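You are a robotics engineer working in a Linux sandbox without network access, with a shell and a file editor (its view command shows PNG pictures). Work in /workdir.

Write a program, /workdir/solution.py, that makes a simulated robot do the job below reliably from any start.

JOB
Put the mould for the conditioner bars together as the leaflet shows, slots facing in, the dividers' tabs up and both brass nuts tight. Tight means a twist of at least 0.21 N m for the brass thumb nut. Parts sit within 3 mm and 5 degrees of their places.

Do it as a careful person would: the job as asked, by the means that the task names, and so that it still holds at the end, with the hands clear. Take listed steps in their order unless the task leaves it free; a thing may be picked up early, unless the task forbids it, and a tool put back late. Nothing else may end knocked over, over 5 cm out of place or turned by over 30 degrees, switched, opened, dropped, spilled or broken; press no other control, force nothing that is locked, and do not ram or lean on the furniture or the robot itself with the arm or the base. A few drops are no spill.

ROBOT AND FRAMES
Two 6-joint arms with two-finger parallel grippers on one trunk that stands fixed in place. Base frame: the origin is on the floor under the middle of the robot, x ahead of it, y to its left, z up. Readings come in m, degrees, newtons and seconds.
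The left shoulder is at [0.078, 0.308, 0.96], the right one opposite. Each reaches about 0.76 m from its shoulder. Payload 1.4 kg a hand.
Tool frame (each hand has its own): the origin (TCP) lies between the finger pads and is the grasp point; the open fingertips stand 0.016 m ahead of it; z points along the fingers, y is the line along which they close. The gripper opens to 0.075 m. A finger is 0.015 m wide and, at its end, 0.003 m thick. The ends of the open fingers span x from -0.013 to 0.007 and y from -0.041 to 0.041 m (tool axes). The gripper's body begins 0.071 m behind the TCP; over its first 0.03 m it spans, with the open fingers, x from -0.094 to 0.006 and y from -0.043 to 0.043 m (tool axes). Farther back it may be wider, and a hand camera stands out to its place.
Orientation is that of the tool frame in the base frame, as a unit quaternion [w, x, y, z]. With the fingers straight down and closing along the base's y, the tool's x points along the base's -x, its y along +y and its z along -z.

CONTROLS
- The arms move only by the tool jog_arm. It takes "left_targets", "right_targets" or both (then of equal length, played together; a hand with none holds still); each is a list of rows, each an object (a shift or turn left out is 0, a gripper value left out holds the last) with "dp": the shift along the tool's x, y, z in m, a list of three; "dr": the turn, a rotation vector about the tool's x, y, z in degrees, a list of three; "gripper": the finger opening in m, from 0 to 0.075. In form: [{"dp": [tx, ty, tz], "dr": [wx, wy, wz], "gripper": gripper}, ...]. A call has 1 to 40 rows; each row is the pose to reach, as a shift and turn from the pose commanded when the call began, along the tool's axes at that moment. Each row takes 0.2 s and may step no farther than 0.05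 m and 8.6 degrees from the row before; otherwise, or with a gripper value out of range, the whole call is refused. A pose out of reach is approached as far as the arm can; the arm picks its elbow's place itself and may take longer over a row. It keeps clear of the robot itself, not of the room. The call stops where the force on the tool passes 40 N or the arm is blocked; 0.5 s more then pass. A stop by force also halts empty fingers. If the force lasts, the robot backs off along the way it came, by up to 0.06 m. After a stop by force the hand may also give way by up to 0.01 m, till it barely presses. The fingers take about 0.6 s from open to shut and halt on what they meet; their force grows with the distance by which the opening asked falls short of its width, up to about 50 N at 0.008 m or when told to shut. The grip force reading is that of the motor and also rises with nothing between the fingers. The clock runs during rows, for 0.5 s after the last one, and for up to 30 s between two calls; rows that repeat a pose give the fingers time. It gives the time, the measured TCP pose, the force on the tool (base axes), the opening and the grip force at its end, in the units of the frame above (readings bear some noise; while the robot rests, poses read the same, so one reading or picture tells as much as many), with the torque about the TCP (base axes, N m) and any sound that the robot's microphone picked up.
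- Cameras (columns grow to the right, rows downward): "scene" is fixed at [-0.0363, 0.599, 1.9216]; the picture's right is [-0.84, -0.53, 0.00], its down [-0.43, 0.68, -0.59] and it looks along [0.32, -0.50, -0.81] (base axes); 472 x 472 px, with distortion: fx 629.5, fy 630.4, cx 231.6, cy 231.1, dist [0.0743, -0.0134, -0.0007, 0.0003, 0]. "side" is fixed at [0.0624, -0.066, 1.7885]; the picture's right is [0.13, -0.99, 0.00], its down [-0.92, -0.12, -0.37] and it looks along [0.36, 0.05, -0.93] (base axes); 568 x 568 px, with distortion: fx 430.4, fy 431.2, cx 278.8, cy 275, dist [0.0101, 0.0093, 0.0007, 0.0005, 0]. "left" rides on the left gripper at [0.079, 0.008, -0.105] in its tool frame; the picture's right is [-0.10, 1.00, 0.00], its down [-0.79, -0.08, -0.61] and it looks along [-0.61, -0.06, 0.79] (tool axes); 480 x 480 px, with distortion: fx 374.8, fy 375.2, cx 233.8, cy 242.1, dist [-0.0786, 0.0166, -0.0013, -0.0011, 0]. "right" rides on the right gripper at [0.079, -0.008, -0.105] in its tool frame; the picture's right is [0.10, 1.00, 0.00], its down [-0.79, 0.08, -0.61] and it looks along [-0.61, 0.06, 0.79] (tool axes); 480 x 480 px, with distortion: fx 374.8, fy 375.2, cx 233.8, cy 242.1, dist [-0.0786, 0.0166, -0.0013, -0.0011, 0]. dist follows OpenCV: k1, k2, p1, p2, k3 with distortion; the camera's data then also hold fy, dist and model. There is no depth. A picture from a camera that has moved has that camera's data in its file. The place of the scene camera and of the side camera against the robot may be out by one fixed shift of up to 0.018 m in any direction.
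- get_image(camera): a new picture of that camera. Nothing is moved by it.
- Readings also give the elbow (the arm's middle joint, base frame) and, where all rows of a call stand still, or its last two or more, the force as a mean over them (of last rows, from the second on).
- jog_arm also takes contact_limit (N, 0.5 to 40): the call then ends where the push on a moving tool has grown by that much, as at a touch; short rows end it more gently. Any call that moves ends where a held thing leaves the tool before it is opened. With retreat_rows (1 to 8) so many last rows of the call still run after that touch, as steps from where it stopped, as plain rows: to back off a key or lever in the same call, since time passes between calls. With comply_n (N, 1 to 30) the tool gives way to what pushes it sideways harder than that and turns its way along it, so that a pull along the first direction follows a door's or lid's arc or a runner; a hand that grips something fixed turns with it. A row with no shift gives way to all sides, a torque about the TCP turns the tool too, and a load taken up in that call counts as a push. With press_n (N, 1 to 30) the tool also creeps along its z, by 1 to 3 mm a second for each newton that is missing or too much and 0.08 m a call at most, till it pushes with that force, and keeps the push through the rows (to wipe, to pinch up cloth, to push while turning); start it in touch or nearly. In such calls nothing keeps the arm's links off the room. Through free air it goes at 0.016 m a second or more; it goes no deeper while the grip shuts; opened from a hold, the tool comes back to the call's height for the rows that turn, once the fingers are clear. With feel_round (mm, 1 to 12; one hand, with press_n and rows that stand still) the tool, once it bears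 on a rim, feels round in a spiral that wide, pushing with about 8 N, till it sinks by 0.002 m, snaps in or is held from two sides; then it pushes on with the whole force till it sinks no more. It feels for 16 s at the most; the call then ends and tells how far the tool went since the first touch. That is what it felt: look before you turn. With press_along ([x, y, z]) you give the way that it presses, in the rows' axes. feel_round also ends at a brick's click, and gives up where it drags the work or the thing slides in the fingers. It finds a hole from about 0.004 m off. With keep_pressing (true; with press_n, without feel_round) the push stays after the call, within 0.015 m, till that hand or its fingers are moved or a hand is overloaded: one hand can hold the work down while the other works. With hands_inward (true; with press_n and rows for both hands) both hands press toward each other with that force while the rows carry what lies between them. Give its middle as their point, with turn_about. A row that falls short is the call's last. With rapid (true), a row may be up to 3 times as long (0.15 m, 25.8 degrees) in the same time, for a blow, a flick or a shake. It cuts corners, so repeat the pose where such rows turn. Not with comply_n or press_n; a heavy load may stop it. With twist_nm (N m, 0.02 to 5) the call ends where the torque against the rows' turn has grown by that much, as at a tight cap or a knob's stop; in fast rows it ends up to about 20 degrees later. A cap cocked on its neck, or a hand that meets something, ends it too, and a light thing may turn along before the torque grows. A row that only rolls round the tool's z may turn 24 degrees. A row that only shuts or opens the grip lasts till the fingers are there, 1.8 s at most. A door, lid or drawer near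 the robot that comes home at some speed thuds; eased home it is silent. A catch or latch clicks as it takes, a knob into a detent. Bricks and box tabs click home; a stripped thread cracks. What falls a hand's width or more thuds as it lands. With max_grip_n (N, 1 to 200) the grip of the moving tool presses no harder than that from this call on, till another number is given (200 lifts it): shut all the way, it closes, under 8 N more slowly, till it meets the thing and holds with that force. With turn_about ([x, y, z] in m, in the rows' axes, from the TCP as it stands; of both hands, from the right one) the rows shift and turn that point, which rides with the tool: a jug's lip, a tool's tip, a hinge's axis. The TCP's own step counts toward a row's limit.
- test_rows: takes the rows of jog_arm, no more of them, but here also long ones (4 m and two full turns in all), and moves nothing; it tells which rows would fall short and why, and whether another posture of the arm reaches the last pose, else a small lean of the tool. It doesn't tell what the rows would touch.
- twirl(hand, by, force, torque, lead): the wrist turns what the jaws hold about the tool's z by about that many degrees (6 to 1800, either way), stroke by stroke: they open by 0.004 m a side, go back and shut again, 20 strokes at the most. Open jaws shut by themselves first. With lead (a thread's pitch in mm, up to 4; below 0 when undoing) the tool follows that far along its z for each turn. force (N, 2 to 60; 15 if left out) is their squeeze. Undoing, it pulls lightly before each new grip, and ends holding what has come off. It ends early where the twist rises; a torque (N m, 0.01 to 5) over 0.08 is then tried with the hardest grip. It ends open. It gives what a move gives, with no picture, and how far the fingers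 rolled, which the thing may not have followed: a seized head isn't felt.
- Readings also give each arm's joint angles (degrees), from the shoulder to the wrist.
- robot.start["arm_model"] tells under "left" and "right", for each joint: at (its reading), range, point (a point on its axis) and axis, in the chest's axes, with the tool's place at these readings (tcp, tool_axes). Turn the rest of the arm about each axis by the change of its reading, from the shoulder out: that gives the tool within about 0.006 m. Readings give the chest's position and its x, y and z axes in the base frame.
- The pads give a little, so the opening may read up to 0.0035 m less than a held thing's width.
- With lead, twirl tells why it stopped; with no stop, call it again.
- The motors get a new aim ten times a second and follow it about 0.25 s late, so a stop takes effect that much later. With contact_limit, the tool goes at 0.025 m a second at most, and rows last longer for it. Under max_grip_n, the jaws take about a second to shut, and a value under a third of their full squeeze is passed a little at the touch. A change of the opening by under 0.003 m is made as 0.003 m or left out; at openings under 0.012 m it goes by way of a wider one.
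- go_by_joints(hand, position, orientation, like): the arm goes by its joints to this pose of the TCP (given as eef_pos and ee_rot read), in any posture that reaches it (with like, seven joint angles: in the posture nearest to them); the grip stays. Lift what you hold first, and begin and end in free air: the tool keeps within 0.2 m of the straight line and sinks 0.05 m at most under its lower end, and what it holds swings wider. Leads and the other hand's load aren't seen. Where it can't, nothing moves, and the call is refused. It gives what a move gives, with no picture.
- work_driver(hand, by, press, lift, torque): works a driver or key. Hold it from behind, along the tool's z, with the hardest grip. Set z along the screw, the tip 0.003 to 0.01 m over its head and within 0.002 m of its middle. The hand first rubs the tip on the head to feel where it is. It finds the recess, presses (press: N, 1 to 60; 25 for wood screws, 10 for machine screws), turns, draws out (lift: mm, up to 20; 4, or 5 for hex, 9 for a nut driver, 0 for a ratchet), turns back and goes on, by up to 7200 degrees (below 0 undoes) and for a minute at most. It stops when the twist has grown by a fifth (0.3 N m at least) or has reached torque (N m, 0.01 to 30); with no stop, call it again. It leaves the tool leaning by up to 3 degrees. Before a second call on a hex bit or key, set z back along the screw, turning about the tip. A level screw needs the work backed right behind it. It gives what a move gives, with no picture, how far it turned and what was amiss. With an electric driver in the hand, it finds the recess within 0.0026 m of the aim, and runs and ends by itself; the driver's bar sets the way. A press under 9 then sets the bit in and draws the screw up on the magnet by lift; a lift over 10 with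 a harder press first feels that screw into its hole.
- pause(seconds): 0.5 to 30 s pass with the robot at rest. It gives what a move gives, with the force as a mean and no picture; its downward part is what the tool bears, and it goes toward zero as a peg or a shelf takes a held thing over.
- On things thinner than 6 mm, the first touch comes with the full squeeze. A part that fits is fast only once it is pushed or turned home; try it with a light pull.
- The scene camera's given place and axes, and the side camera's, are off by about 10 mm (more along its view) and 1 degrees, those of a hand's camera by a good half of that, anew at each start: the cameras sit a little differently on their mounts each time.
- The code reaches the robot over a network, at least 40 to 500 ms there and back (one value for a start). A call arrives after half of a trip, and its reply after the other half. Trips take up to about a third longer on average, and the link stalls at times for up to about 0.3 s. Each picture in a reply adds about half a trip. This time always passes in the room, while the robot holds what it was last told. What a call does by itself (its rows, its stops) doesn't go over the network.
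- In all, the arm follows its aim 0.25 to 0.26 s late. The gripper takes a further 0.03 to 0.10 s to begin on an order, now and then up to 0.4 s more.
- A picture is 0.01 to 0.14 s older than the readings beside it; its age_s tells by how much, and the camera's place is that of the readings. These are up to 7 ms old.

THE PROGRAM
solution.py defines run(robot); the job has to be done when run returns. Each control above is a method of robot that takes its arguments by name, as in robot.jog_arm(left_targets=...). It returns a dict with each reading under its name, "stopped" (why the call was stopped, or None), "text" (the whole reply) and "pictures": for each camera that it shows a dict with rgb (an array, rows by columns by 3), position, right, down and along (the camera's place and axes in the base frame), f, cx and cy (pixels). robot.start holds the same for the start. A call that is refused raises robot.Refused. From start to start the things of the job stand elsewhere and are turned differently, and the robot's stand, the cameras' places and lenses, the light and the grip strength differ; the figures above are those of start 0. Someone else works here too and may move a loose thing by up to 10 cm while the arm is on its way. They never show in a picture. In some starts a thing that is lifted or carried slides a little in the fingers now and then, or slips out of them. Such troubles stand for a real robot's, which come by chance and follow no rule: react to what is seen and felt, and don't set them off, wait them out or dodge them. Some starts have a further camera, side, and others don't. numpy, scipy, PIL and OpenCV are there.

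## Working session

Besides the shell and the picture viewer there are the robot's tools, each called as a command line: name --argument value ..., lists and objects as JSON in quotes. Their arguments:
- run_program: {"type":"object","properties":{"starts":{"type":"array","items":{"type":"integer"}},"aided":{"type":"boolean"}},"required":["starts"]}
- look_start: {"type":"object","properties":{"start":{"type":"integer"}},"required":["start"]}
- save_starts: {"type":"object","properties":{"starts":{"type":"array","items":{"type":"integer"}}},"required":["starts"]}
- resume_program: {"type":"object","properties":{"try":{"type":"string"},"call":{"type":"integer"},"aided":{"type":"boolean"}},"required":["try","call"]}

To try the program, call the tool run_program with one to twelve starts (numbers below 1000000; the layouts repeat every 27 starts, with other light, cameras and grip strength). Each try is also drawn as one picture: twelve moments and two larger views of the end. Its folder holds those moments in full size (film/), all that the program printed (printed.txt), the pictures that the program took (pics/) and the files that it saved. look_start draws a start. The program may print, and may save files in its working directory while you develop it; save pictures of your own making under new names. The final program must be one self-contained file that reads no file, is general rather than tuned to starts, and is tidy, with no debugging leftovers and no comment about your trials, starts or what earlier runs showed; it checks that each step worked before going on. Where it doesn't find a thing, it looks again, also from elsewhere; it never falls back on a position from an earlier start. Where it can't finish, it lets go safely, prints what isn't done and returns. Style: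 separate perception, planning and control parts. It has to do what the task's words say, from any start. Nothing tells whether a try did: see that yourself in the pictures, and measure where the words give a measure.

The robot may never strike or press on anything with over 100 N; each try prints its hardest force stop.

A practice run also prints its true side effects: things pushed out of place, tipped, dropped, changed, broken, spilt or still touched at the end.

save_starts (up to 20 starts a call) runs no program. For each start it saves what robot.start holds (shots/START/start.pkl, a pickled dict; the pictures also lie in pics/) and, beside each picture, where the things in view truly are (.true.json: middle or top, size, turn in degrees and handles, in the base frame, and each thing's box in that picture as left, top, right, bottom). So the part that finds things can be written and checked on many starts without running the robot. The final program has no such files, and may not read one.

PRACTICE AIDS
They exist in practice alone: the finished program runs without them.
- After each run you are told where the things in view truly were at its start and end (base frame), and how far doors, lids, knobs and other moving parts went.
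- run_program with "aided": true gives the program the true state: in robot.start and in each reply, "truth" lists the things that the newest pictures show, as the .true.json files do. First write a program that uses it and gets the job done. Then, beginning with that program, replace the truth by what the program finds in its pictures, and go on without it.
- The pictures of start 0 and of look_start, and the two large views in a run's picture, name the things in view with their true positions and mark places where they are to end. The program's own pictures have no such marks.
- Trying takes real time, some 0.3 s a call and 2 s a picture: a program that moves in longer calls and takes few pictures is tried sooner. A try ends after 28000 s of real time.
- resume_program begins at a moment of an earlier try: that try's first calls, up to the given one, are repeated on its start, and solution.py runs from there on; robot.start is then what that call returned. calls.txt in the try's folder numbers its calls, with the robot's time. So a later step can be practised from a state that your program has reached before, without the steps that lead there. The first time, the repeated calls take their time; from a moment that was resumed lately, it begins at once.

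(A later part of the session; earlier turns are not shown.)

```bash
cd /workdir && cat src/j_skills.py src/k_job.py
```

```text
# ======================================================================================
# Control: what the hands do with the parts
# ======================================================================================

GRIP_FORCE, HARDEST = 25, 200
HOVER = 7 * MM
TIGHT = 0.30        # N m, with a margin over the 0.21 asked for

# What a part may miss as it enters: shifts (mm) and turns (degrees) along its own axes.
FITS = {SIDE: ((1.2, 0.9, 50), (2, 0.8, 0.4)), WALL: ((1.0, 0.7, 50), (2, 2, 1)),
        DIVIDER: ((1.0, 0.7, 50), (2, 2, 1)), BAR: ((0.6, 0.6, 50), (2, 2, 1.5)),
        NUT: ((0.6, 0.6, 50), (1.5, 1.5, 90))}


def tolerance(frame, shift, turn):
    """Weights for a twist in the room, from what may be missed along a frame's axes."""
    return np.diag(np.diag(spread(shift, turn)) ** -0.5) @ both(frame).T


def in_fingers(frame, grasp):
    """A part's pose in the tool frame once the fingers have centred it and turned it square."""
    contact = carry(frame, grasp.contact[None])[0]
    closing = frame[:3, :3] @ grasp.tool[:3, 1]
    axis = np.cross(closing, Y)
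    swing = rot(unit(axis) * np.arctan2(length(axis), closing[1]))
    return pose(contact * (1, 0, 1), swing) @ shifted(frame, -contact)


class Handling:
    """Taking parts, putting them down, handing them over and dragging the base."""

    def __init__(self, cell):
        self.cell, self.estimate = cell, cell.estimate

    def approach(self, arm, hold, distance=APPROACH):
        self.cell.travel(arm, arm.kinematics.solve(backed_off(hold.tool, distance)), grip=hold.opening)

    def grip(self, arm, body, hold, doubt, force=GRIP_FORCE):
        """Brings a hand that has approached a part to it by sight, and shuts it.

        Gives the part's pose in the tool frame.
        """
        planned = self.estimate.where(body)

        def aim():
            frame = self.estimate.where(body) @ inverse(planned) @ hold.frame
            return replace(hold, frame=squared_up(body.shape, frame, hold.frame[:3, 1]))

        play = (hold.opening - hold.grasp.width) / 2 / MM
        for distance in (APPROACH, 0.018)[:1 if play > 6 else 2]:
            if distance < APPROACH:
                arm.glide(backed_off(aim().tool, distance))
            if not self.cell.sight(arm.picture(), body, doubt):
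                raise Lost(body)
            if not close_to(hold.tool, aim().tool, 10, 12):
                raise Trouble(f"the {body.shape.name} has moved")
            arm.settle_at(backed_off(aim().tool, distance),
                          tolerance(hold.tool, (3, min(2, play / 4), 8), (3, 4, 3)), tries=3)
        try:
            return self.close_in(arm, body, aim(), force)
        except Trouble:
            arm.back_off(grip=hold.opening)
            raise

    def close_in(self, arm, body, hold, force):
        """Puts the fingers round a part and shuts them; round a flat one they rest on its support."""
        fingertips = carry(hold.tool, hand_points(arm.state.eye, hold.opening, coarse=True))
        flat = (body.parent is None and fingertips[:, 2].min()
                < carry(self.estimate.where(body), body.shape.corners)[:, 2].min() + 3 * MM)
        if flat:
            arm.glide(shifted(hold.tool, -2 * MM * Z), 0.008, free=False, force=-2 * Z, ease=False)
        else:
            arm.glide(hold.tool, free=False)
            arm.settle_at(hold.tool, tolerance(hold.tool, (2, 1.5, 2), (3, 4, 2)), tries=3)
        frame = inverse(arm.tool) @ hold.frame
        if hold.lean:
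            arm.glide(tipping(hold.frame, hold.grasp, hold.lean), 0.006, free=False,
                      grip=hold.grasp.width + 0.004 + 0.028 * abs(np.sin(hold.lean)))
        arm.set_grip(0.0, max_grip_n=force)
        if not max(hold.grasp.width - 4 * MM, 1.2 * MM) < arm.state.opening < hold.grasp.width + 0.8 * MM:
            raise Lost(body, "wasn't gripped squarely")
        return in_fingers(frame, hold.grasp)

    def take_over(self, arm, body, hold, frame):
        """Notes that a hand now carries a part."""
        self.estimate.assume(body, arm.hand, frame, spread((2, 0.7, 2), (1.5, 3, 1.5)))
        arm.load, arm.grasp = body, hold.grasp

    def check_hand(self, arm, picture=None):
        """Finds how a part lies in the fingers."""
        if not self.cell.sight(picture or arm.picture(), arm.load, SLIDE):
            raise Trouble(f"the {arm.load.shape.name} can't be made out in the fingers")

    def pick(self, body, hold):
        """Takes a part and lifts it clear of what it stood in."""
        arm = self.cell.use(hold.hand)
        height = 0.01 + ENTRY[body.shape] if body.parent is self.cell.base else 0
        self.approach(arm, hold)
        frame = self.grip(arm, body, hold, NUDGE)
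        if body.in_holder:
            self.estimate.add_body(HOLDER, self.estimate.where(body), spread(1, 1))
            body.in_holder = False
        self.take_over(arm, body, hold, frame)
        arm.lift(max(height, 0.03))
        self.check_hand(arm)

    def bring(self, arm, hold, height):
        """Carries a part to a height over its place, and checks that it hasn't slid on the way."""
        planned = arm.load.frame
        self.cell.travel(self.cell.use(arm.hand), arm.kinematics.solve(shifted(hold.tool, height * Z)))
        picture = arm.picture()
        self.check_hand(arm, picture)
        if not close_to(planned, squared_up(arm.load.shape, arm.load.frame, planned[:3, 1]), 5, 7):
            raise Trouble(f"the {arm.load.shape.name} has slid in the fingers")
        return picture

    def release(self, arm, opening, parent=None):
        body, arm.load = arm.load, None
        arm.relax()
        self.estimate.reparent(body, parent)
        arm.back_off(grip=opening)

    def put_down(self, arm, hold, by_sight=True):
        """Sets a part down on the table or a board."""
        body = arm.load
        if by_sight:
            self.bring(arm, hold, 0.02)
        else:
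            self.cell.travel(self.cell.use(arm.hand), arm.kinematics.solve(shifted(hold.tool, 0.03 * Z)))
        frame = squared_up(body.shape, hold.frame, (arm.tool @ body.frame)[:3, 1])
        tool = frame @ inverse(body.frame)
        arm.settle_at(shifted(tool, 0.012 * Z), tolerance(pose(), (4, 4, 6), (2, 2, 5)), tries=2)
        arm.glide(shifted(tool, -2 * MM * Z), 0.006, free=False, force=-1.5 * Z)
        self.release(arm, hold.opening)
        self.estimate.assume(body, None, shifted(frame, (self.estimate.where(body) - frame)[:3, 3] * (1, 1, 0)),
                             spread((2, 2, 0.7), (1, 1, 3)))
        if not self.cell.sight(arm.picture(), body, NUDGE):
            raise Lost(body, "didn't stay where it was put")

    def hand_over(self, giver, give, take):
        """Passes a part to the other hand in the air."""
        body, taker = giver.load, self.cell.arms[take.hand]
        self.bring(giver, give, 0)
        giver.settle_at(give.frame @ inverse(body.frame), tolerance(pose(), 5, 2))
        take = replace(take, frame=self.estimate.where(body))
        self.approach(taker, take, STANDOFF)
        try:
            taker.glide(backed_off(take.tool), 0.02)
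            frame = self.grip(taker, body, take, SLIDE / 4)
        except Trouble as trouble:
            taker.back_off(STANDOFF - APPROACH)
            raise Trouble(str(trouble)) from trouble
        giver.load = None
        self.take_over(taker, body, take, frame)
        giver.back_off(STANDOFF, grip=give.opening)
        self.cell.park(giver)
        self.check_hand(taker)

    def drag(self, hold, stud, shift):
        """Drags the base by a stud, pulling harder till the hand has come far enough."""
        base, arm = self.cell.base, self.cell.use(hold.hand)
        self.approach(arm, hold)
        self.grip(arm, base, hold, CREEP, HARDEST)
        start, place = arm.tool, place_of(self.estimate.where(base))
        shift = np.r_[shift, 0]
        force = 5 * unit(shift)
        self.cell.lose(base)
        for _ in range(4):
            arm.glide(shifted(start, shift), 0.01, free=False, force=force, ease=False)
            moved = (arm.tool - start)[:3, 3] * (1, 1, 0)
            if (shift - moved) @ unit(shift) < 8 * MM:
                break
            force = force + unit(shift) + 120 * (shift - moved)
            force *= min(1, 20 / length(force))
        arm.relax()
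        arm.back_off(grip=hold.opening)
        for _ in range(10):
            place = pulled(place, stud, moved[:2] / 10)
        lever = lever_matrix(np.r_[-stud_offsets(place, stud), 0])
        self.estimate.assume(base, None, on_table(place),
                             lever @ spread((5, 5, 0.3), (0.05, 0.05, 8)) @ lever.T)


class Insertion:
    """Lowers a held part into a seat, which is given in the base's frame."""

    def __init__(self, handling, arm, hold):
        self.handling, self.cell, self.estimate = handling, handling.cell, handling.estimate
        self.arm, self.body, self.hold = arm, arm.load, hold
        self.seat = inverse(self.estimate.where(self.cell.base)) @ hold.frame
        self.entry = ENTRY[self.body.shape]
        along = hold.frame[:3, 0]
        inward = along * np.sign(along @ (arm.kinematics.origin - hold.frame[:3, 3]))
        self.aside = 1.5 * MM * inward * (self.body.shape is SIDE)

    def place(self, height):
        """The part's pose in the room at a height over its seat."""
        seat = true_seat(self.body.shape, self.seat, self.cell.seated(SIDE))
        return shifted(self.estimate.where(self.cell.base) @ seat, height * Z)

    def tool_at(self, height):
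        return self.place(height) @ inverse(self.body.frame)

    def miss(self):
        """The twist from the seat to the part."""
        return twist_between(self.place(0), self.estimate.where(self.body))

    def on_arc(self, joints, height):
        """These joint angles with the shoulder turned till the part is at a height over its seat.

        That one joint moves it down without the jerks of the others.
        """
        joints = joints.copy()
        for _ in range(3):
            tool, axes, points = self.arm.kinematics.chain(joints)
            foot = (tool @ self.body.frame)[:3, 3]
            rate = np.cross(axes[SHOULDER], foot - points[SHOULDER])[2]
            joints[SHOULDER] += (self.place(height)[2, 3] - foot[2]) / rate
        return joints

    def landing(self):
        """The joints with which the part would enter from here, and by what it would miss."""
        joints = self.on_arc(self.arm.joints, self.entry)
        part = self.arm.kinematics.tool(joints) @ self.body.frame
        return joints, twist_between(part, shifted(self.place(self.entry), self.aside)), part[:3, 3]

    def look(self, picture):
        if not self.cell.sight_mould(picture):
            raise Lost(self.cell.base)

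    def line_up(self):
        """Hovers so that the part will drop into what guides it."""
        arm = self.arm
        joints = arm.kinematics.solve(shifted(self.tool_at(self.entry), self.aside))
        if arm.kinematics.room(joints) < -1 * DEG:
            raise Trouble("a place is out of reach")
        arm.follow(self.on_arc(joints, self.entry + HOVER)[None])
        for _ in range(2):
            picture = arm.picture()
            self.look(picture)
            self.cell.sight(picture, self.body, SLIDE / 10)
            arm.settle(self.landing, tolerance(self.place(0), *FITS[self.body.shape]))

    def press(self, height, force, aside=0 * Z):
        """Pushes the part toward a height over its seat; gives how far above that it stays."""
        self.arm.glide(shifted(self.tool_at(height - 2 * MM), aside), free=False, force=force)
        return self.miss()[2] - height

    def sink(self, height, slack, pushes, wiggle):
        """Goes down to a height, with harder pushes, and sideways ones, while it stays above it."""
        sideways = [(0, 3, -2), (0, -3, -2), (3, 0, -2), (-3, 0, -2), (0, 0, -pushes[-1])]
        for force in [(0, 0, -push) for push in pushes] + sideways * wiggle:
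            if self.press(height, self.place(0)[:3, :3] @ force) < slack:
                break
        return self.miss()[2] < height + max(slack, 3 * MM)

    def slide_in(self):
        """Lowers a side with its near end on the base's rail, and slides it till that end drops."""
        outward = -unit(self.aside)
        if self.press(0, -1.5 * Z, self.aside) > 1.2 * MM:
            for push in (2.5, 4.5, 6.5, -4.5, -6.5, 6.5):
                if self.press(0, push * outward - 1.5 * Z, np.sign(push) * MM * outward) < 2.5 * MM:
                    break
        return self.sink(0, 1.2 * MM, [3.5, 6], False)

    def descend(self, floor, wiggle):
        """Tells whether the part goes down to a height over its seat."""
        inside = max(self.entry - 7 * MM, floor - 3 * MM)
        self.arm.follow(self.on_arc(self.arm.joints, inside)[None], pace=0.005, free=False)
        if self.body.shape is SIDE:
            return self.slide_in()
        if self.miss()[2] > inside + 4 * MM and not self.sink(inside, 4 * MM, [1.5], wiggle):
            return False
        return self.sink(floor, 1.2 * MM, [1.5, 3.5, 6], wiggle)

    def push_home(self, floor=0.0, check=lambda: True):
        """Lines the part up and lowers it; while that fails it draws it out and tries again."""
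        for attempt in range(3):
            self.look(self.handling.bring(self.arm, self.hold, self.entry + 0.022))
            self.line_up()
            if self.descend(floor, wiggle=attempt > 0) and check():
                return
            self.arm.glide(shifted(self.arm.tool, (self.entry + 0.02 - self.miss()[2]) * Z), free=False)
        raise Trouble(f"the {self.body.shape.name} won't go into its place")

    def let_go(self, floor=0.0):
        """Opens the hand and looks whether the part sits in its seat; if not, it counts as loose."""
        cell, estimate, body = self.cell, self.estimate, self.body

        def in_place():
            frame = squared_up(body.shape, body.frame, seat[:3, 1])
            return length(carry(frame - seat, body.shape.corners)).max() < 4.5 * MM

        self.handling.release(self.arm, self.hold.opening, cell.base)
        seat = inverse(estimate.where(cell.base)) @ self.place(floor)
        estimate.assume(body, cell.base, seat, spread((0.8, 0.8, 2.5), (1, 1, 0.7)))
        for picture in itertools.chain([self.arm.picture()], cell.look_round(cell.centre(body), 2)):
            cell.sight_mould(picture)
            if cell.sight(picture, body, spread((0.5, 0.5, 1.5), 0.7)) and in_place():
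                break
        else:
            if in_place():
                raise Lost(body, "isn't to be seen in its place")
            raise Trouble(f"the {body.shape.name} doesn't sit in its place")
        body.seat = self.seat
        if body.shape is SIDE:
            seat = pose(np.r_[body.frame[:2, 3], seat[2, 3]], turns(2, heading(body.frame)))
        estimate.assume(body, cell.base, seat, spread((0.7, 0.4, 0.1), (0.7, 0.05, 0.2)))

    def seat_part(self):
        self.push_home()
        self.let_go()

    def start_nut(self):
        """Sets a nut on its stud and turns it till it holds against a light pull."""
        arm, nut = self.arm, self.body

        def takes_thread():
            axis = self.estimate.where(nut)
            tools = axis @ pose(rotation=turns(2, -STROKE_STEP * np.arange(count))) @ inverse(nut.frame)
            arm.follow(arm.kinematics.solve(tools), 0.025, free=False, force=-2.5 * Z)
            before = arm.tool
            arm.glide(shifted(before, 6 * MM * Z), free=False, force=1.5 * Z, ease=False)
            return arm.tool[2, 3] - before[2, 3] < 4 * MM

        tools = stroke(arm.kinematics, self.place(THREAD_START), inverse(nut.frame), 0.025)[2:-1]
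        count = len(tools)
        if count < 5:
            raise Trouble("the nut can't be turned from here")
        self.hold = replace(self.hold, frame=shifted(tools[0] @ nut.frame, -THREAD_START * Z))
        self.seat = inverse(self.estimate.where(self.cell.base)) @ self.hold.frame
        self.push_home(THREAD_START, takes_thread)
        self.let_go(THREAD_START)


class Screwing:
    """Runs a nut down its stud, stroke by stroke, till the wrist meets the torque."""

    OPENING = 0.046

    def __init__(self, cell, nut):
        self.cell, self.estimate, self.nut = cell, cell.estimate, nut
        hand, self.tool = max(itertools.product(HANDS, ON_NUT),
                              key=lambda way: min(len(self.sweep(*way)) * STROKE_STEP, 210 * DEG))
        self.arm = cell.use(hand)

    @property
    def height(self):
        return self.nut.frame[2, 3] - self.nut.seat[2, 3]

    def sweep(self, hand, tool):
        axis = shifted(self.estimate.where(self.cell.base) @ self.nut.seat, max(self.height, 0) * Z)
        return stroke(self.cell.arms[hand].kinematics, axis, tool)

    def stroke(self):
        tools = self.sweep(self.arm.hand, self.tool)
        if len(tools) < 5:
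            raise Trouble("a stud is out of reach")
        return tools

    def look(self):
        """Checks where the mould is, and how far down the nut has come."""
        picture = self.arm.picture()
        mould = self.cell.sight_mould(picture)
        nut = self.cell.sight(picture, self.nut, spread((0.1, 0.1, 1), 0.1))
        if not (mould or nut):
            raise Lost(self.cell.base)
        return nut

    def swing_back(self):
        """Opens the fingers and takes them to the start of a stroke; gives that stroke."""
        arm, tools = self.arm, self.stroke()
        path = arm.kinematics.solve(tools)
        arm.follow(path[abs(path - arm.joints)[:, ROLL].argmin()::-1], 0.04, wait=1, grip=self.OPENING)
        if arm.settle_at(tools[0], tolerance(tools[0], (2, 2, 2.5), (3, 3, 20)), tries=5) > 2:
            raise Trouble("the fingers don't get round the nut")
        return path

    def turn(self, path):
        """Shuts the fingers and makes a stroke, in shorter steps as the nut nears and meets its bar.

        Gives the highest twist; the stroke ends once that is enough, or the fingers slip.
        """
        arm, done, twists = self.arm, 1, []
        while done < len(path) and max(twists, default=0) < TIGHT and len(self.resisted(twists)) < 8:
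            count = 2 if self.resisted(twists) else 10 if self.height < 3 * MM else len(path)
            step = path[done:done + count]
            arm.follow(step, 0.04, free=False, wait=1, force=-1.5 * Z, ease=False,
                       grip=None if twists else 0.0, max_grip_n=HARDEST)
            if arm.state.opening < 0.024:
                raise Lost(self.nut)
            done += count
            sunk = len(step) * STROKE_STEP / (2 * np.pi) * THREAD_PITCH
            self.nut.frame = shifted(self.nut.frame, -min(sunk, self.height) * Z)
            twists.append(arm.twist())
        return max(twists)

    @staticmethod
    def resisted(twists):
        return [twist for twist in twists if twist > 0.4 * TIGHT]

    def tighten(self):
        """Turns the nut till it has met the torque in two grips, and is seen down on its bar."""
        arm, nut = self.arm, self.nut
        above = arm.kinematics.solve(shifted(self.stroke(), 0.025 * Z))
        entry = arm.kinematics.room(above).clip(max=5 * DEG).argmax()
        self.cell.travel(arm, above[entry], grip=self.OPENING)
        if not self.look():
            raise Lost(nut)
        arm.glide(self.stroke()[:entry + 1][-1], free=False)
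        twists, most = [], 2 * 2 * np.pi * THREAD_START / THREAD_PITCH / (len(self.stroke()) * STROKE_STEP)
        while len(twists) < 2 or min(twists[-2:]) < 0.8 * TIGHT:
            if len(twists) > most or len(self.resisted(twists)) > 6:
                arm.back_off(grip=self.OPENING)
                raise Trouble("the nut doesn't come tight")
            path = self.swing_back()
            if len(twists) % 4 == 3:
                self.look()
            twists.append(self.turn(path))
        arm.relax()
        arm.back_off(grip=self.OPENING)
        self.estimate.loosen(nut, spread((0, 0, 3), 0))
        if not self.look() or self.height > 2.5 * MM:
            raise Trouble("the nut isn't seen down on its bar")
        nut.tight = True
# ======================================================================================
# Control: the job
# ======================================================================================

class Job:
    """Works through the leaflet. After a trouble, a step goes on from how things then stand."""

    def __init__(self, robot):
        self.cell = Cell(robot)
        self.estimate, self.handling = self.cell.estimate, Handling(self.cell)
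        self.failures = Counter()   # of taking a part with a hand and a grasp
        self.site, self.pulls = None, 0     # where the base was left to be worked on
        self.fumbles = 0            # moves in a row that failed with the part in the hand

    def run(self):
        try:
            self.persist(self.cell.survey, 4)
            for shape, seats in SEATS.items():
                self.persist(partial(self.fit_parts, shape), 10 + 2 * len(seats))
        except Trouble as trouble:
            print(f"Giving up: {trouble}.")
        for step in (self.let_go, self.park):
            try:
                self.persist(step, 3)
            except Trouble as trouble:
                print(f"Not cleared away: {trouble}.")
        self.report()

    def persist(self, step, attempts):
        """Calls a step till it ends without trouble."""
        for attempt in range(attempts):
            try:
                for arm in self.cell.arms.values() if attempt else []:
                    self.cell.come_clear(arm)
                return step()
            except Trouble as trouble:
                if isinstance(trouble, Lost):
                    self.cell.lose(trouble.body)
                if attempt == attempts - 1:
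                    raise
                print(f"Trying again: {trouble}.")

    def site_base(self):
        """Drags the base to where the arms can reach all of its seats, unless they can already."""
        cell, arms = self.cell, self.estimate.arms
        parts = [(shape, self.estimate.where(body), cell.obstacles(body))
                 for shape in SEATS for body in cell.loose(shape)]
        site = Site(arms, parts, cell.obstacles(cell.base), cell.table)
        for _ in range(4):
            cell.find_base()
            plans = itertools.islice(site.plans(self.estimate.where(cell.base), self.pulls), 30)
            if not any(map(self.pull_base, plans)):
                break
        cell.find_base()
        self.site = self.estimate.where(cell.base)

    def pull_base(self, plan):
        """Makes a plan's pulls as far as they can be made; tells whether there was one."""
        cell = self.cell
        for count, (stud, goal) in enumerate(plan):
            cell.find_base()
            hold = hold_for_pull(self.estimate.arms, cell.obstacles(), cell.obstacles(cell.base),
                                 self.estimate.where(cell.base), stud, goal)
            if hold is None:
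                return count > 0
            self.pulls += 1
            self.handling.drag(hold, stud, goal - hold.frame[:2, 3])
        return True

    def fit_parts(self, shape):
        """Puts all parts of a shape in their places, one move at a time."""
        cell = self.cell
        for _ in range(16 * len(SEATS[shape])):
            cell.find_base()
            slack = [nut for nut in cell.seated(NUT) if not nut.tight]
            if self.carrier():
                self.leave(self.carrier())
            elif slack:
                Screwing(cell, slack[0]).tighten()
            elif not len(cell.free_seats(shape)):
                return
            elif shape in cell.last_seen or not cell.loose(shape):
                cell.search(shape)
                if not cell.loose(shape):
                    raise Trouble(f"a {shape.name} wasn't found")
            elif self.site is None or not close_to(self.site, self.estimate.where(cell.base), 25, 12):
                self.site_base()
            else:
                self.take(shape)
        raise Trouble(f"the {shape.name} gets no nearer to its place")

    def carrier(self):
        return next((arm for arm in self.cell.arms.values() if arm.load), None)

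    def route(self, shape, without=None, held=None):
        seats = self.estimate.where(self.cell.base) @ self.cell.free_seats(shape)
        return Route(self.estimate.arms, self.cell.obstacles(without), shape, seats, held)

    def take(self, shape):
        """Picks up the part of a shape that is easiest to bring to a free seat."""
        cell = self.cell
        bodies = [body for body in cell.loose(shape) if body.parent is cell.base][:1] or cell.loose(shape)
        route = self.route(shape, bodies[0] if len(bodies) == 1 else None)
        for regrasps in (False, True):
            if regrasps:
                route.add_regrasps(cell.table)
            cost, hold, body = min((route.best_take(self.estimate.where(body), cell.obstacles(body),
                                                    self.failures) + (body,) for body in bodies),
                                   key=lambda option: option[0])
            if cost < REGRASP_COST + 4:
                break
        if np.isinf(cost):
            raise Lost(body, "can't be taken where it is")
        self.failures[hold.hand, hold.grasp] += 1
        self.fumbles = 0
        self.handling.pick(body, hold)
        self.failures[hold.hand, hold.grasp] -= 1

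    def held_route(self, arm):
        """The route for the part in a hand, and its state there."""
        held = replace(arm.grasp, tool=inverse(arm.load.frame), cost=0.0, swings=False, leeway=1.0)
        route = self.route(arm.load.shape, held=held)
        return route, route.held_state(arm.hand)

    def leave(self, arm):
        """Takes the part in a hand to its seat or, where this grasp won't do, on to another grasp."""
        route, state = self.held_route(arm)
        if self.fumbles > 2:
            route.options[0, state] = np.inf
        if np.isinf(route.remaining[state]):
            route.add_regrasps(self.cell.table)
        self.fumbles += 1
        if np.isinf(route.remaining[state]) or self.fumbles > 5:
            self.let_go()
            raise Trouble("a part had to be put down")
        move, hold = route.best_move(state)
        if move == "rest":
            self.handling.put_down(arm, hold)
        elif move == "pass":
            self.handling.hand_over(arm, *hold)
        elif arm.load.shape is NUT:
            Insertion(self.handling, arm, hold).start_nut()
        else:
            Insertion(self.handling, arm, hold).seat_part()
        self.fumbles = 0

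    def let_go(self):
        """Sets down what a hand still holds, in any way that it can rest."""
        arm = self.carrier()
        if arm is None:
            return
        body, obstacles = arm.load, self.cell.obstacles()
        held = replace(arm.grasp, tool=inverse(body.frame), leeway=1.0)
        rotations = [rotation for group in RESTS[body.shape] for rotation in group]
        holds = Holds(self.estimate.arms, obstacles,
                      free_rests(body.shape, rotations, obstacles, self.cell.table), [held], TAKING[:1])
        state = HANDS.index(arm.hand)
        if not np.isfinite(holds.costs[:, state]).any():
            raise Trouble(f"there is no place to put the {body.shape.name} down")
        self.handling.put_down(arm, holds.hold(holds.costs[:, state].argmin(), state), by_sight=False)

    def park(self):
        for arm in self.cell.arms.values():
            self.cell.park(arm)

    def report(self):
        undone = [f"{len(self.cell.free_seats(shape))} x {shape.name} not in place"
                  for shape in SEATS if len(self.cell.free_seats(shape))]
        undone += ["a nut not tight" for nut in self.cell.seated(NUT) if not nut.tight]
        print("Not done: " + ", ".join(undone) + "." if undone else "The mould is assembled.")


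def run(robot):
    Job(robot).run()
```

```bash
cd /workdir && cat src/g_grasps.py src/f_seats.py
```

```text
# ======================================================================================
# Planning: grasps and regrasps
# ======================================================================================

# The hand comes in along its own axis from this far back; to the other hand, from farther.
APPROACH, STANDOFF = 0.045, 0.1
# By how much the fingers may open beyond a part's width, to take it and to leave it.
TAKING, LEAVING = np.array([0.024, 0.014]), np.array([0.016, 0.010, 0.005])
LEANS = np.array([0, 10, -10, 20, -20, 30, -30, 38, -38, 46, -46]) * DEG
REGRASP_COST, HANDOVER_COST = 3.0, 4.0
SPINS = 12


@dataclass(eq=False)
class Grasp:
    tool: np.ndarray        # the tool's pose in the shape's frame
    contact: np.ndarray     # the point between the fingers, in the shape's frame
    width: float
    cost: float
    swings: bool = False    # whether leaning fingers swing the part into line as they shut
    leeway: float = 0.0     # 1 for a grasp that has been made, where less room will do


def grasp_family(contacts, lines, approaches, pitches, tips, width, swings=False):
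    """Grasps that pivot about the closing line; tips is how far the fingers reach past it (mm)."""
    family = []
    for contact, line, approach, pitch, tip in itertools.product(contacts, lines, approaches, pitches, tips):
        contact = np.array(contact) * MM
        along = rot(line * pitch * DEG) @ approach
        tool = pose(contact + (tip - 16) * MM * along,
                    np.column_stack([np.cross(line, along), line, along]))
        cost = 6 * abs(contact[0]) + 0.04 * max(9 - tip, 0)
        family.append(Grasp(tool, contact, width * MM, cost, swings))
    return family


PITCHES, FINE_PITCHES, FLAT_PITCHES = range(-40, 41, 10), range(-45, 46, 5), (-40, -20, 0, 20, 40)
XS, YS, ZS = (X, -X), (Y, -Y), (Z, -Z)
GRASPS = {
    BASE: grasp_family([(0, 0, 48)], YS, [-Z], PITCHES, [10], 8),   # on a stud, from its foot
    SIDE: (grasp_family([(x, 0, 42) for x in (-36, -12, 12, 36)], YS, [-Z], PITCHES, [13], 14, True)
           + grasp_family([(x, 0, 27.5) for x in (-30, 0, 30)], ZS, YS, FLAT_PITCHES, [2], 55)),
    WALL: (grasp_family([(x, 0, 38) for x in (-14, 0, 14)], YS, [-Z], FINE_PITCHES, [11], 10, True)
           + grasp_family([(0, 0, 18)], XS, YS, FLAT_PITCHES, [3, 0], 67)),
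    DIVIDER: (grasp_family([(0, 0, 58)], YS, [-Z], FINE_PITCHES, [12], 3)
              + grasp_family([(0, 0, 22)], XS, YS, FLAT_PITCHES, [0.5, -2, -5], 67)),
    BAR: (grasp_family([(0, 0, 5)], YS, [-Z], FINE_PITCHES, [4], 34)
          + grasp_family([(-22, 0, 5), (22, 0, 5)], YS, ZS, FLAT_PITCHES, [3.5, 0], 34)
          + grasp_family([(-22, 0, 5), (22, 0, 5)], ZS, YS, FLAT_PITCHES, [8], 10)),
    NUT: (grasp_family([(0, 0, 14)], YS, [-Z], np.arange(-180, 180, 7.5), [9, 5], 27.3)
          + grasp_family([(0, 0, 11)], YS, [-Z], np.arange(90, 271, 7.5), [3], 27.3)),
}
# Turns that leave a shape as it was.
SYMMETRIES = {shape: pose(rotation=turns(2, np.arange(count) * 2 * np.pi / count))
              for shape, count in ((SIDE, 1), (WALL, 2), (DIVIDER, 2), (BAR, 2), (NUT, 24))}
# The ways in which a part may be put down between two grasps.
STOPOVERS = {SIDE: [UPRIGHT], WALL: [UPRIGHT], DIVIDER: [ON_BACK], BAR: [UPRIGHT],
             NUT: [UPRIGHT, FLIP_X, turns(1, np.pi / 2), turns(1, np.pi / 2)]}


def posture_cost(kinematics, tools, least=3 * DEG):
    """A small cost that grows near the joints' limits, and is infinite with less room than least."""
    room = kinematics.room(kinematics.solve(tools))
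    return np.where(room > least, 0.8 * np.exp(-room.clip(0) / (9 * DEG)), np.inf)


def backed_off(tools, distance=APPROACH):
    return shifted(tools, -distance * tools[..., :3, 2])


def leaned(tools, pivots, angles):
    """Tool poses swung about level lines, through the pivots, that cross the closing line."""
    axes = unit(np.cross(Z, tools[..., :3, 1]))
    swing = Rotation.from_rotvec((axes * angles[..., None]).reshape(-1, 3)).as_matrix()
    return pose(pivots, swing.reshape(tools.shape[:-2] + (3, 3))) @ shifted(tools, -pivots)


def squared_up(shape, frame, line):
    """A pose; a round part's is turned about its axis till its y axis comes nearest to a line."""
    if shape is not NUT:
        return frame
    return frame @ pose(rotation=turns(2, np.arctan2(-frame[:3, 0] @ line, frame[:3, 1] @ line)))


def reaching(frames, grasp, leans):
    """Where leaning hands reach round an upright part."""
    return leaned(frames @ grasp.tool, carry(frames, grasp.contact[None])[..., 0, :], leans)


def tipping(frames, grasp, leans):
    """Where those hands end if they tip the part into line, over the edge of its foot."""
    feet = carry(frames, grasp.contact[None] * (1, 1, 0))[..., 0, :]
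    return shifted(leaned(frames @ grasp.tool, feet, leans),
                   grasp.width / 2 * abs(np.sin(leans))[..., None] * Z)


@dataclass
class Hold:
    """A hand on a part: the part's pose, the grasp, and how the hand leans as it takes it."""
    hand: str
    frame: np.ndarray
    grasp: Grasp
    lean: np.float64
    opening: float

    @property
    def tool(self):
        return reaching(self.frame, self.grasp, self.lean)


class Holds:
    """The cost of each state, that is each hand with each grasp, on a part at each of some poses.

    The hand must be able to back off and to rise from there, and may tilt only so far.
    Without obstacles, only its reach counts.
    """

    def __init__(self, arms, obstacles, frames, grasps, margins, leans=LEANS[:1], rise=0.02,
                 tilt=63 * DEG, facing=False):
        self.frames, self.states = frames, list(itertools.product(HANDS, grasps))
        self.leans, self.margins = np.array(list(itertools.product(leans, margins))).T
        self.obstacles, self.rise, self.tilt, self.facing = obstacles, rise, tilt, facing
        table = np.array([self._costs(arms[hand], grasp) for hand, grasp in self.states])
        self.costs, self.ways = table.min(2).T, table.argmin(2).T

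    def _openings(self, grasp):
        return np.minimum(grasp.width + self.margins + 0.03 * abs(np.sin(self.leans)), WIDE_OPEN)

    def _costs(self, arm, grasp):
        frames = np.repeat(self.frames[:, None], len(self.leans), 1)
        tools = frames @ grasp.tool
        live = (abs(tools[..., 2, 1]) < 0.4) | self.facing
        live &= (self.leans == 0) | grasp.swings & (frames[..., 2, 2] > 0.97)
        if self.leans.any():
            tools = reaching(frames, grasp, self.leans)
        tilts = np.arccos(np.clip(-tools[..., 2, 2], -1, 1))
        live &= tilts < self.tilt
        if self.facing:
            live &= arm.kinematics.sign * tools[..., 1, 2] > 0.4
        costs = np.where(live, grasp.cost + 0.4 * tilts ** 2 + 0.6 * abs(self.leans)
                         + 15 * (self.margins.max() - self.margins), np.inf)
        for moved in (lambda t: t, backed_off,
                      lambda t: backed_off(t, STANDOFF) if self.facing else shifted(t, self.rise * Z)):
            live = np.isfinite(costs)
            if live.any():
                costs[live] += posture_cost(arm.kinematics, moved(tools[live]),
                                            (3 - 2.5 * grasp.leeway) * DEG) / 2
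        openings = self._openings(grasp)
        for opening in np.unique(openings):
            live = np.isfinite(costs) & (openings == opening)
            if self.obstacles and live.any():
                points = hand_points(arm.eye, opening, coarse=len(frames) > 60)
                clearance = self.obstacles.clearance(tools[live], points, floor_weight=3)
                if self.leans.any():
                    clearance = np.minimum(clearance, 2 * MM + self.obstacles.clearance(
                        tipping(frames, grasp, self.leans)[live], points, floor_weight=3))
                costs[live] += np.where(clearance >= -4 * MM * grasp.leeway,
                                        np.exp(-clearance.clip(0) / (3 * MM)), np.inf)
        return costs

    def hold(self, place, state):
        (hand, grasp), way = self.states[state], self.ways[place, state]
        return Hold(hand, self.frames[place], grasp, self.leans[way], self._openings(grasp)[way])


def taking_holds(arms, obstacles, shape, frame, grasps):
    """The holds on a part that rests at a pose; a round one may be taken from any side."""
    frames = squared_up(shape, frame, np.cross(Z, frame[:3, 2]))[None]
    if shape is NUT:
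        frames = frames @ SYMMETRIES[NUT][:12]
    return Holds(arms, obstacles, frames, grasps, TAKING, LEANS if shape in (SIDE, WALL) else LEANS[:1],
                 rise=HOLDER.high[2] * (shape is DIVIDER))


def seating_holds(arms, obstacles, shape, seats, grasps, margins):
    """The holds on a part in each of some seats, each way round that it fits.

    A hold on a nut must also let the hand turn it far enough to start it.
    """
    frames = (seats[..., None, :, :] @ SYMMETRIES[shape]).reshape(-1, 4, 4)
    holds = Holds(arms, obstacles, frames, grasps, margins, rise=ENTRY[shape] + 0.02,
                  tilt=(33 if shape is NUT else 52) * DEG)
    if shape is NUT:
        count = len(SYMMETRIES[NUT])
        shares = np.isfinite(holds.costs).reshape(-1, count, len(holds.states)).mean(1).repeat(count, 0)
        holds.costs += np.where(shares > 0.3, 3 * (0.65 - shares).clip(0), np.inf)
    return holds


def free_rests(shape, rotations, obstacles, table, count=96):
    """Random poses in which a shape would rest firmly on one level, clear of everything.

    They come in runs of SPINS; those of a round part share their place and how it lies.
    """
    spots = MAP.points[table & (MAP.points[..., 0] < 0.62)]
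    run = SPINS if shape is NUT else 1
    frames = []
    for spot in spots[RANDOM.integers(len(spots), size=8 * count * SPINS // run)]:
        rotation = turns(2, RANDOM.uniform(0, 2 * np.pi)) @ rotations[RANDOM.integers(len(rotations))]
        frames += [resting(shape, spin @ rotation, spot, obstacles.ground[obstacles.GRID.index(spot)])
                   for spin in turns(2, np.arange(run) * 2 * np.pi / run)]
    frames = np.array(frames)
    points = thin_out(shape.points, 12 * MM)
    around = carry(frames, (points - shape.centre) * (1 + 0.014 / (shape.high - shape.centre))
                   + shape.centre)
    fine = (np.ptp(obstacles.ground[obstacles.GRID.index(around)], axis=1) == 0) & table[MAP.index(around)].all(1)
    fine[fine] = obstacles.clearance(frames[fine], points, floor_weight=0) >= 14 * MM
    frames = frames[fine.reshape(-1, run).all(1).repeat(run)]
    return frames[:min(count, len(frames) // SPINS) * SPINS]


def meeting_places(shape, obstacles, count=2500):
    """Random poses of a shape in the air between the arms."""
    rotations = Rotation.random(count, random_state=RANDOM).as_matrix()
    centres = RANDOM.uniform((0.33, -0.06, 0.85), (0.48, 0.06, 0.92), (count, 3))
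    frames = pose(centres - rotations @ shape.centre, rotations)
    return frames[obstacles.clearance(frames, thin_out(shape.points, 12 * MM)) >= 24 * MM]


def gap_between(first, second):
    """About how far two open hands on one part stay apart; each is given as its eye and its hold."""
    gaps = []
    for (eye, hold), (other_eye, other_hold) in ((first, second), (second, first)):
        points = carry(inverse(other_hold.grasp.tool) @ hold.grasp.tool,
                       hand_points(eye, hold.opening, coarse=True))
        gaps += [shape.depth(carry(inverse(frame), points)).min()
                 for shape, frame in hand_pieces(other_eye, other_hold.opening)]
    return min(gaps)


class Route:
    """The cost that remains, from each state, till a part is in one of some seats.

    At first only the direct ways count. A grasp that a hand has now may be given as held.
    """

    def __init__(self, arms, obstacles, shape, seats, held=None):
        self.arms, self.obstacles, self.shape = arms, obstacles, shape
        self.grasps = GRASPS[shape] + [held] * (held is not None)
        self.seated = seating_holds(arms, obstacles, shape, seats, self.grasps, LEAVING)
        self.options = np.array([self.seated.costs.min(0)] + [[np.inf] * len(self.seated.states)] * 2)
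        self.takeable = np.array([0 if grasp.leeway == 0 else np.inf for _, grasp in self.seated.states])

    @property
    def remaining(self):
        return self.options.min(0)

    def add_regrasps(self, table):
        """Lets the part also be put down and taken anew, or handed over."""
        frames = free_rests(self.shape, STOPOVERS[self.shape], self.obstacles, table)
        self.resting = Holds(self.arms, self.obstacles, frames, self.grasps, TAKING[:1], rise=0.01)
        self.meeting, self.handovers = self._handovers()
        all_round = (self.shape is NUT) & (abs(frames[:, 2, 2]) > 0.9)
        for _ in range(6):
            onward = self.remaining + self.takeable
            takes = (self.resting.costs + onward).min(1)
            takes = np.where(all_round, takes.reshape(-1, SPINS).min(1).repeat(SPINS), takes)
            self.via_rest = self.resting.costs + REGRASP_COST + takes[:, None]
            self.via_hand = self.handovers + onward
            self.options[1:] = self.via_rest.min(0, initial=np.inf), self.via_hand.min(1)

    def _handovers(self):
        """The holds in the air, and the cost of each handover from one state to another."""
        count = len(self.grasps)
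        handovers = np.full((2 * count, 2 * count), np.inf)
        if self.shape is NUT:
            return None, handovers
        meeting = Holds(self.arms, self.obstacles, meeting_places(self.shape, self.obstacles),
                        self.grasps, TAKING[:1], facing=True)
        for left in range(count):
            live = np.flatnonzero(np.isfinite(meeting.costs[:, left]))
            costs = (meeting.costs[live, left, None] + meeting.costs[live, count:]).min(0, initial=np.inf)
            for right in count + np.flatnonzero(np.isfinite(costs)):
                pair = [(self.arms[hand].eye, meeting.hold(0, state))
                        for hand, state in zip(HANDS, (left, right))]
                if pair[0][1].grasp.tool[:3, 2] @ pair[1][1].grasp.tool[:3, 2] < 0.3:
                    gap = gap_between(*pair)
                    if gap > 7 * MM:
                        handovers[left, right] = handovers[right, left] = (
                            HANDOVER_COST + costs[right - count] + 3 * np.exp(-gap / (8 * MM)))
        return meeting, handovers

    def best_take(self, frame, obstacles, failures):
        """The cost and the hold of the best way to take a part that rests at a pose.

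        failures counts how often each state has been tried in vain.
        """
        holds = taking_holds(self.arms, obstacles, self.shape, frame, self.grasps)
        totals = holds.costs + self.remaining + [1.5 * failures[state] for state in holds.states]
        place, state = np.unravel_index(totals.argmin(), totals.shape)
        return totals[place, state], holds.hold(place, state)

    def held_state(self, hand):
        return self.seated.states.index((hand, self.grasps[-1]))

    def best_move(self, state):
        """What to do next from a state: "seat" or "rest" with its hold, or "pass" with both."""
        option = self.options[:, state].argmin()
        if option == 0:
            return "seat", self.seated.hold(self.seated.costs[:, state].argmin(), state)
        if option == 1:
            return "rest", self.resting.hold(self.via_rest[:, state].argmin(), state)
        taker = self.via_hand[state].argmin()
        place = (self.meeting.costs[:, state] + self.meeting.costs[:, taker]).argmin()
        return "pass", (self.meeting.hold(place, state), self.meeting.hold(place, taker))
# ======================================================================================
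# Planning: where the parts belong
# ======================================================================================

def across_base(xs, z):
    return pose(np.array([(x, 0, z) for x in xs]) * MM, turns(2, np.pi / 2))


# The leaflet's steps, in their order: each shape with its poses on the base.
SEATS = {
    SIDE: pose(np.array([(0, s * GROOVE_Y, SLAB_TOP) for s in (-1, 1)]) * MM, [UPRIGHT, FLIP_Z]),
    WALL: across_base((-WIDE_SLOT_X, WIDE_SLOT_X), FLOOR_TOP),
    DIVIDER: across_base(np.arange(-2, 3) * SLOT_PITCH, FLOOR_TOP),
    BAR: across_base((-STUD_X, STUD_X), SLAB_TOP + SIDE_HEIGHT),
    NUT: across_base((-STUD_X, STUD_X), SLAB_TOP + SIDE_HEIGHT + BAR_THICK),
}
# How far above its seat each part first meets what guides it.
ENTRY = {SIDE: 11.2 * MM, WALL: 47 * MM, DIVIDER: 47 * MM, BAR: 20 * MM, NUT: 10 * MM}
THREAD_START, THREAD_PITCH = 8 * MM, 1.25 * MM
STROKE_STEP = 4 * DEG
# The tool on a nut that it turns; pitched by the first angle, it has its wrist on the stud's axis.
ON_NUT = [pose(14 * MM * Z, FLIP_X @ turns(1, pitch * DEG)) @ pose(-7 * MM * Z) for pitch in (-14, -20, -7, 0)]


def true_seat(shape, seat, sides):
    """A seat on the base; that of a plate lies between the slots of the sides as they stand."""
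    if shape not in (WALL, DIVIDER):
        return seat
    slots = [carry(side.frame, np.array([carry(inverse(side.seat), seat[None, :3, 3])[0]
                                         * (1, 0, 1) + 4.5 * MM * Y]))[0] for side in sides]
    across = (slots[1] - slots[0]) * np.sign((slots[1] - slots[0]) @ seat[:3, 0])
    return pose(np.r_[np.mean(slots, 0)[:2], seat[2, 3]], turns(2, np.arctan2(across[1], across[0])))


def stroke(kinematics, axis, tool, rise=0.0):
    """The longest clockwise sweep of a tool, given in a frame, round that frame's z axis.

    The tool must be able to rise so far from anywhere on it.
    """
    tools = axis @ pose(rotation=turns(2, -np.arange(0, 4 * np.pi, STROKE_STEP))) @ tool
    fine = kinematics.room(kinematics.solve(np.array([tools, shifted(tools, rise * Z)]))).min(0) > 4 * DEG
    runs = np.split(np.arange(len(fine)), np.flatnonzero(np.diff(fine)) + 1)
    return tools[max((run for run in runs if fine[run[0]]), key=len, default=[])]
```

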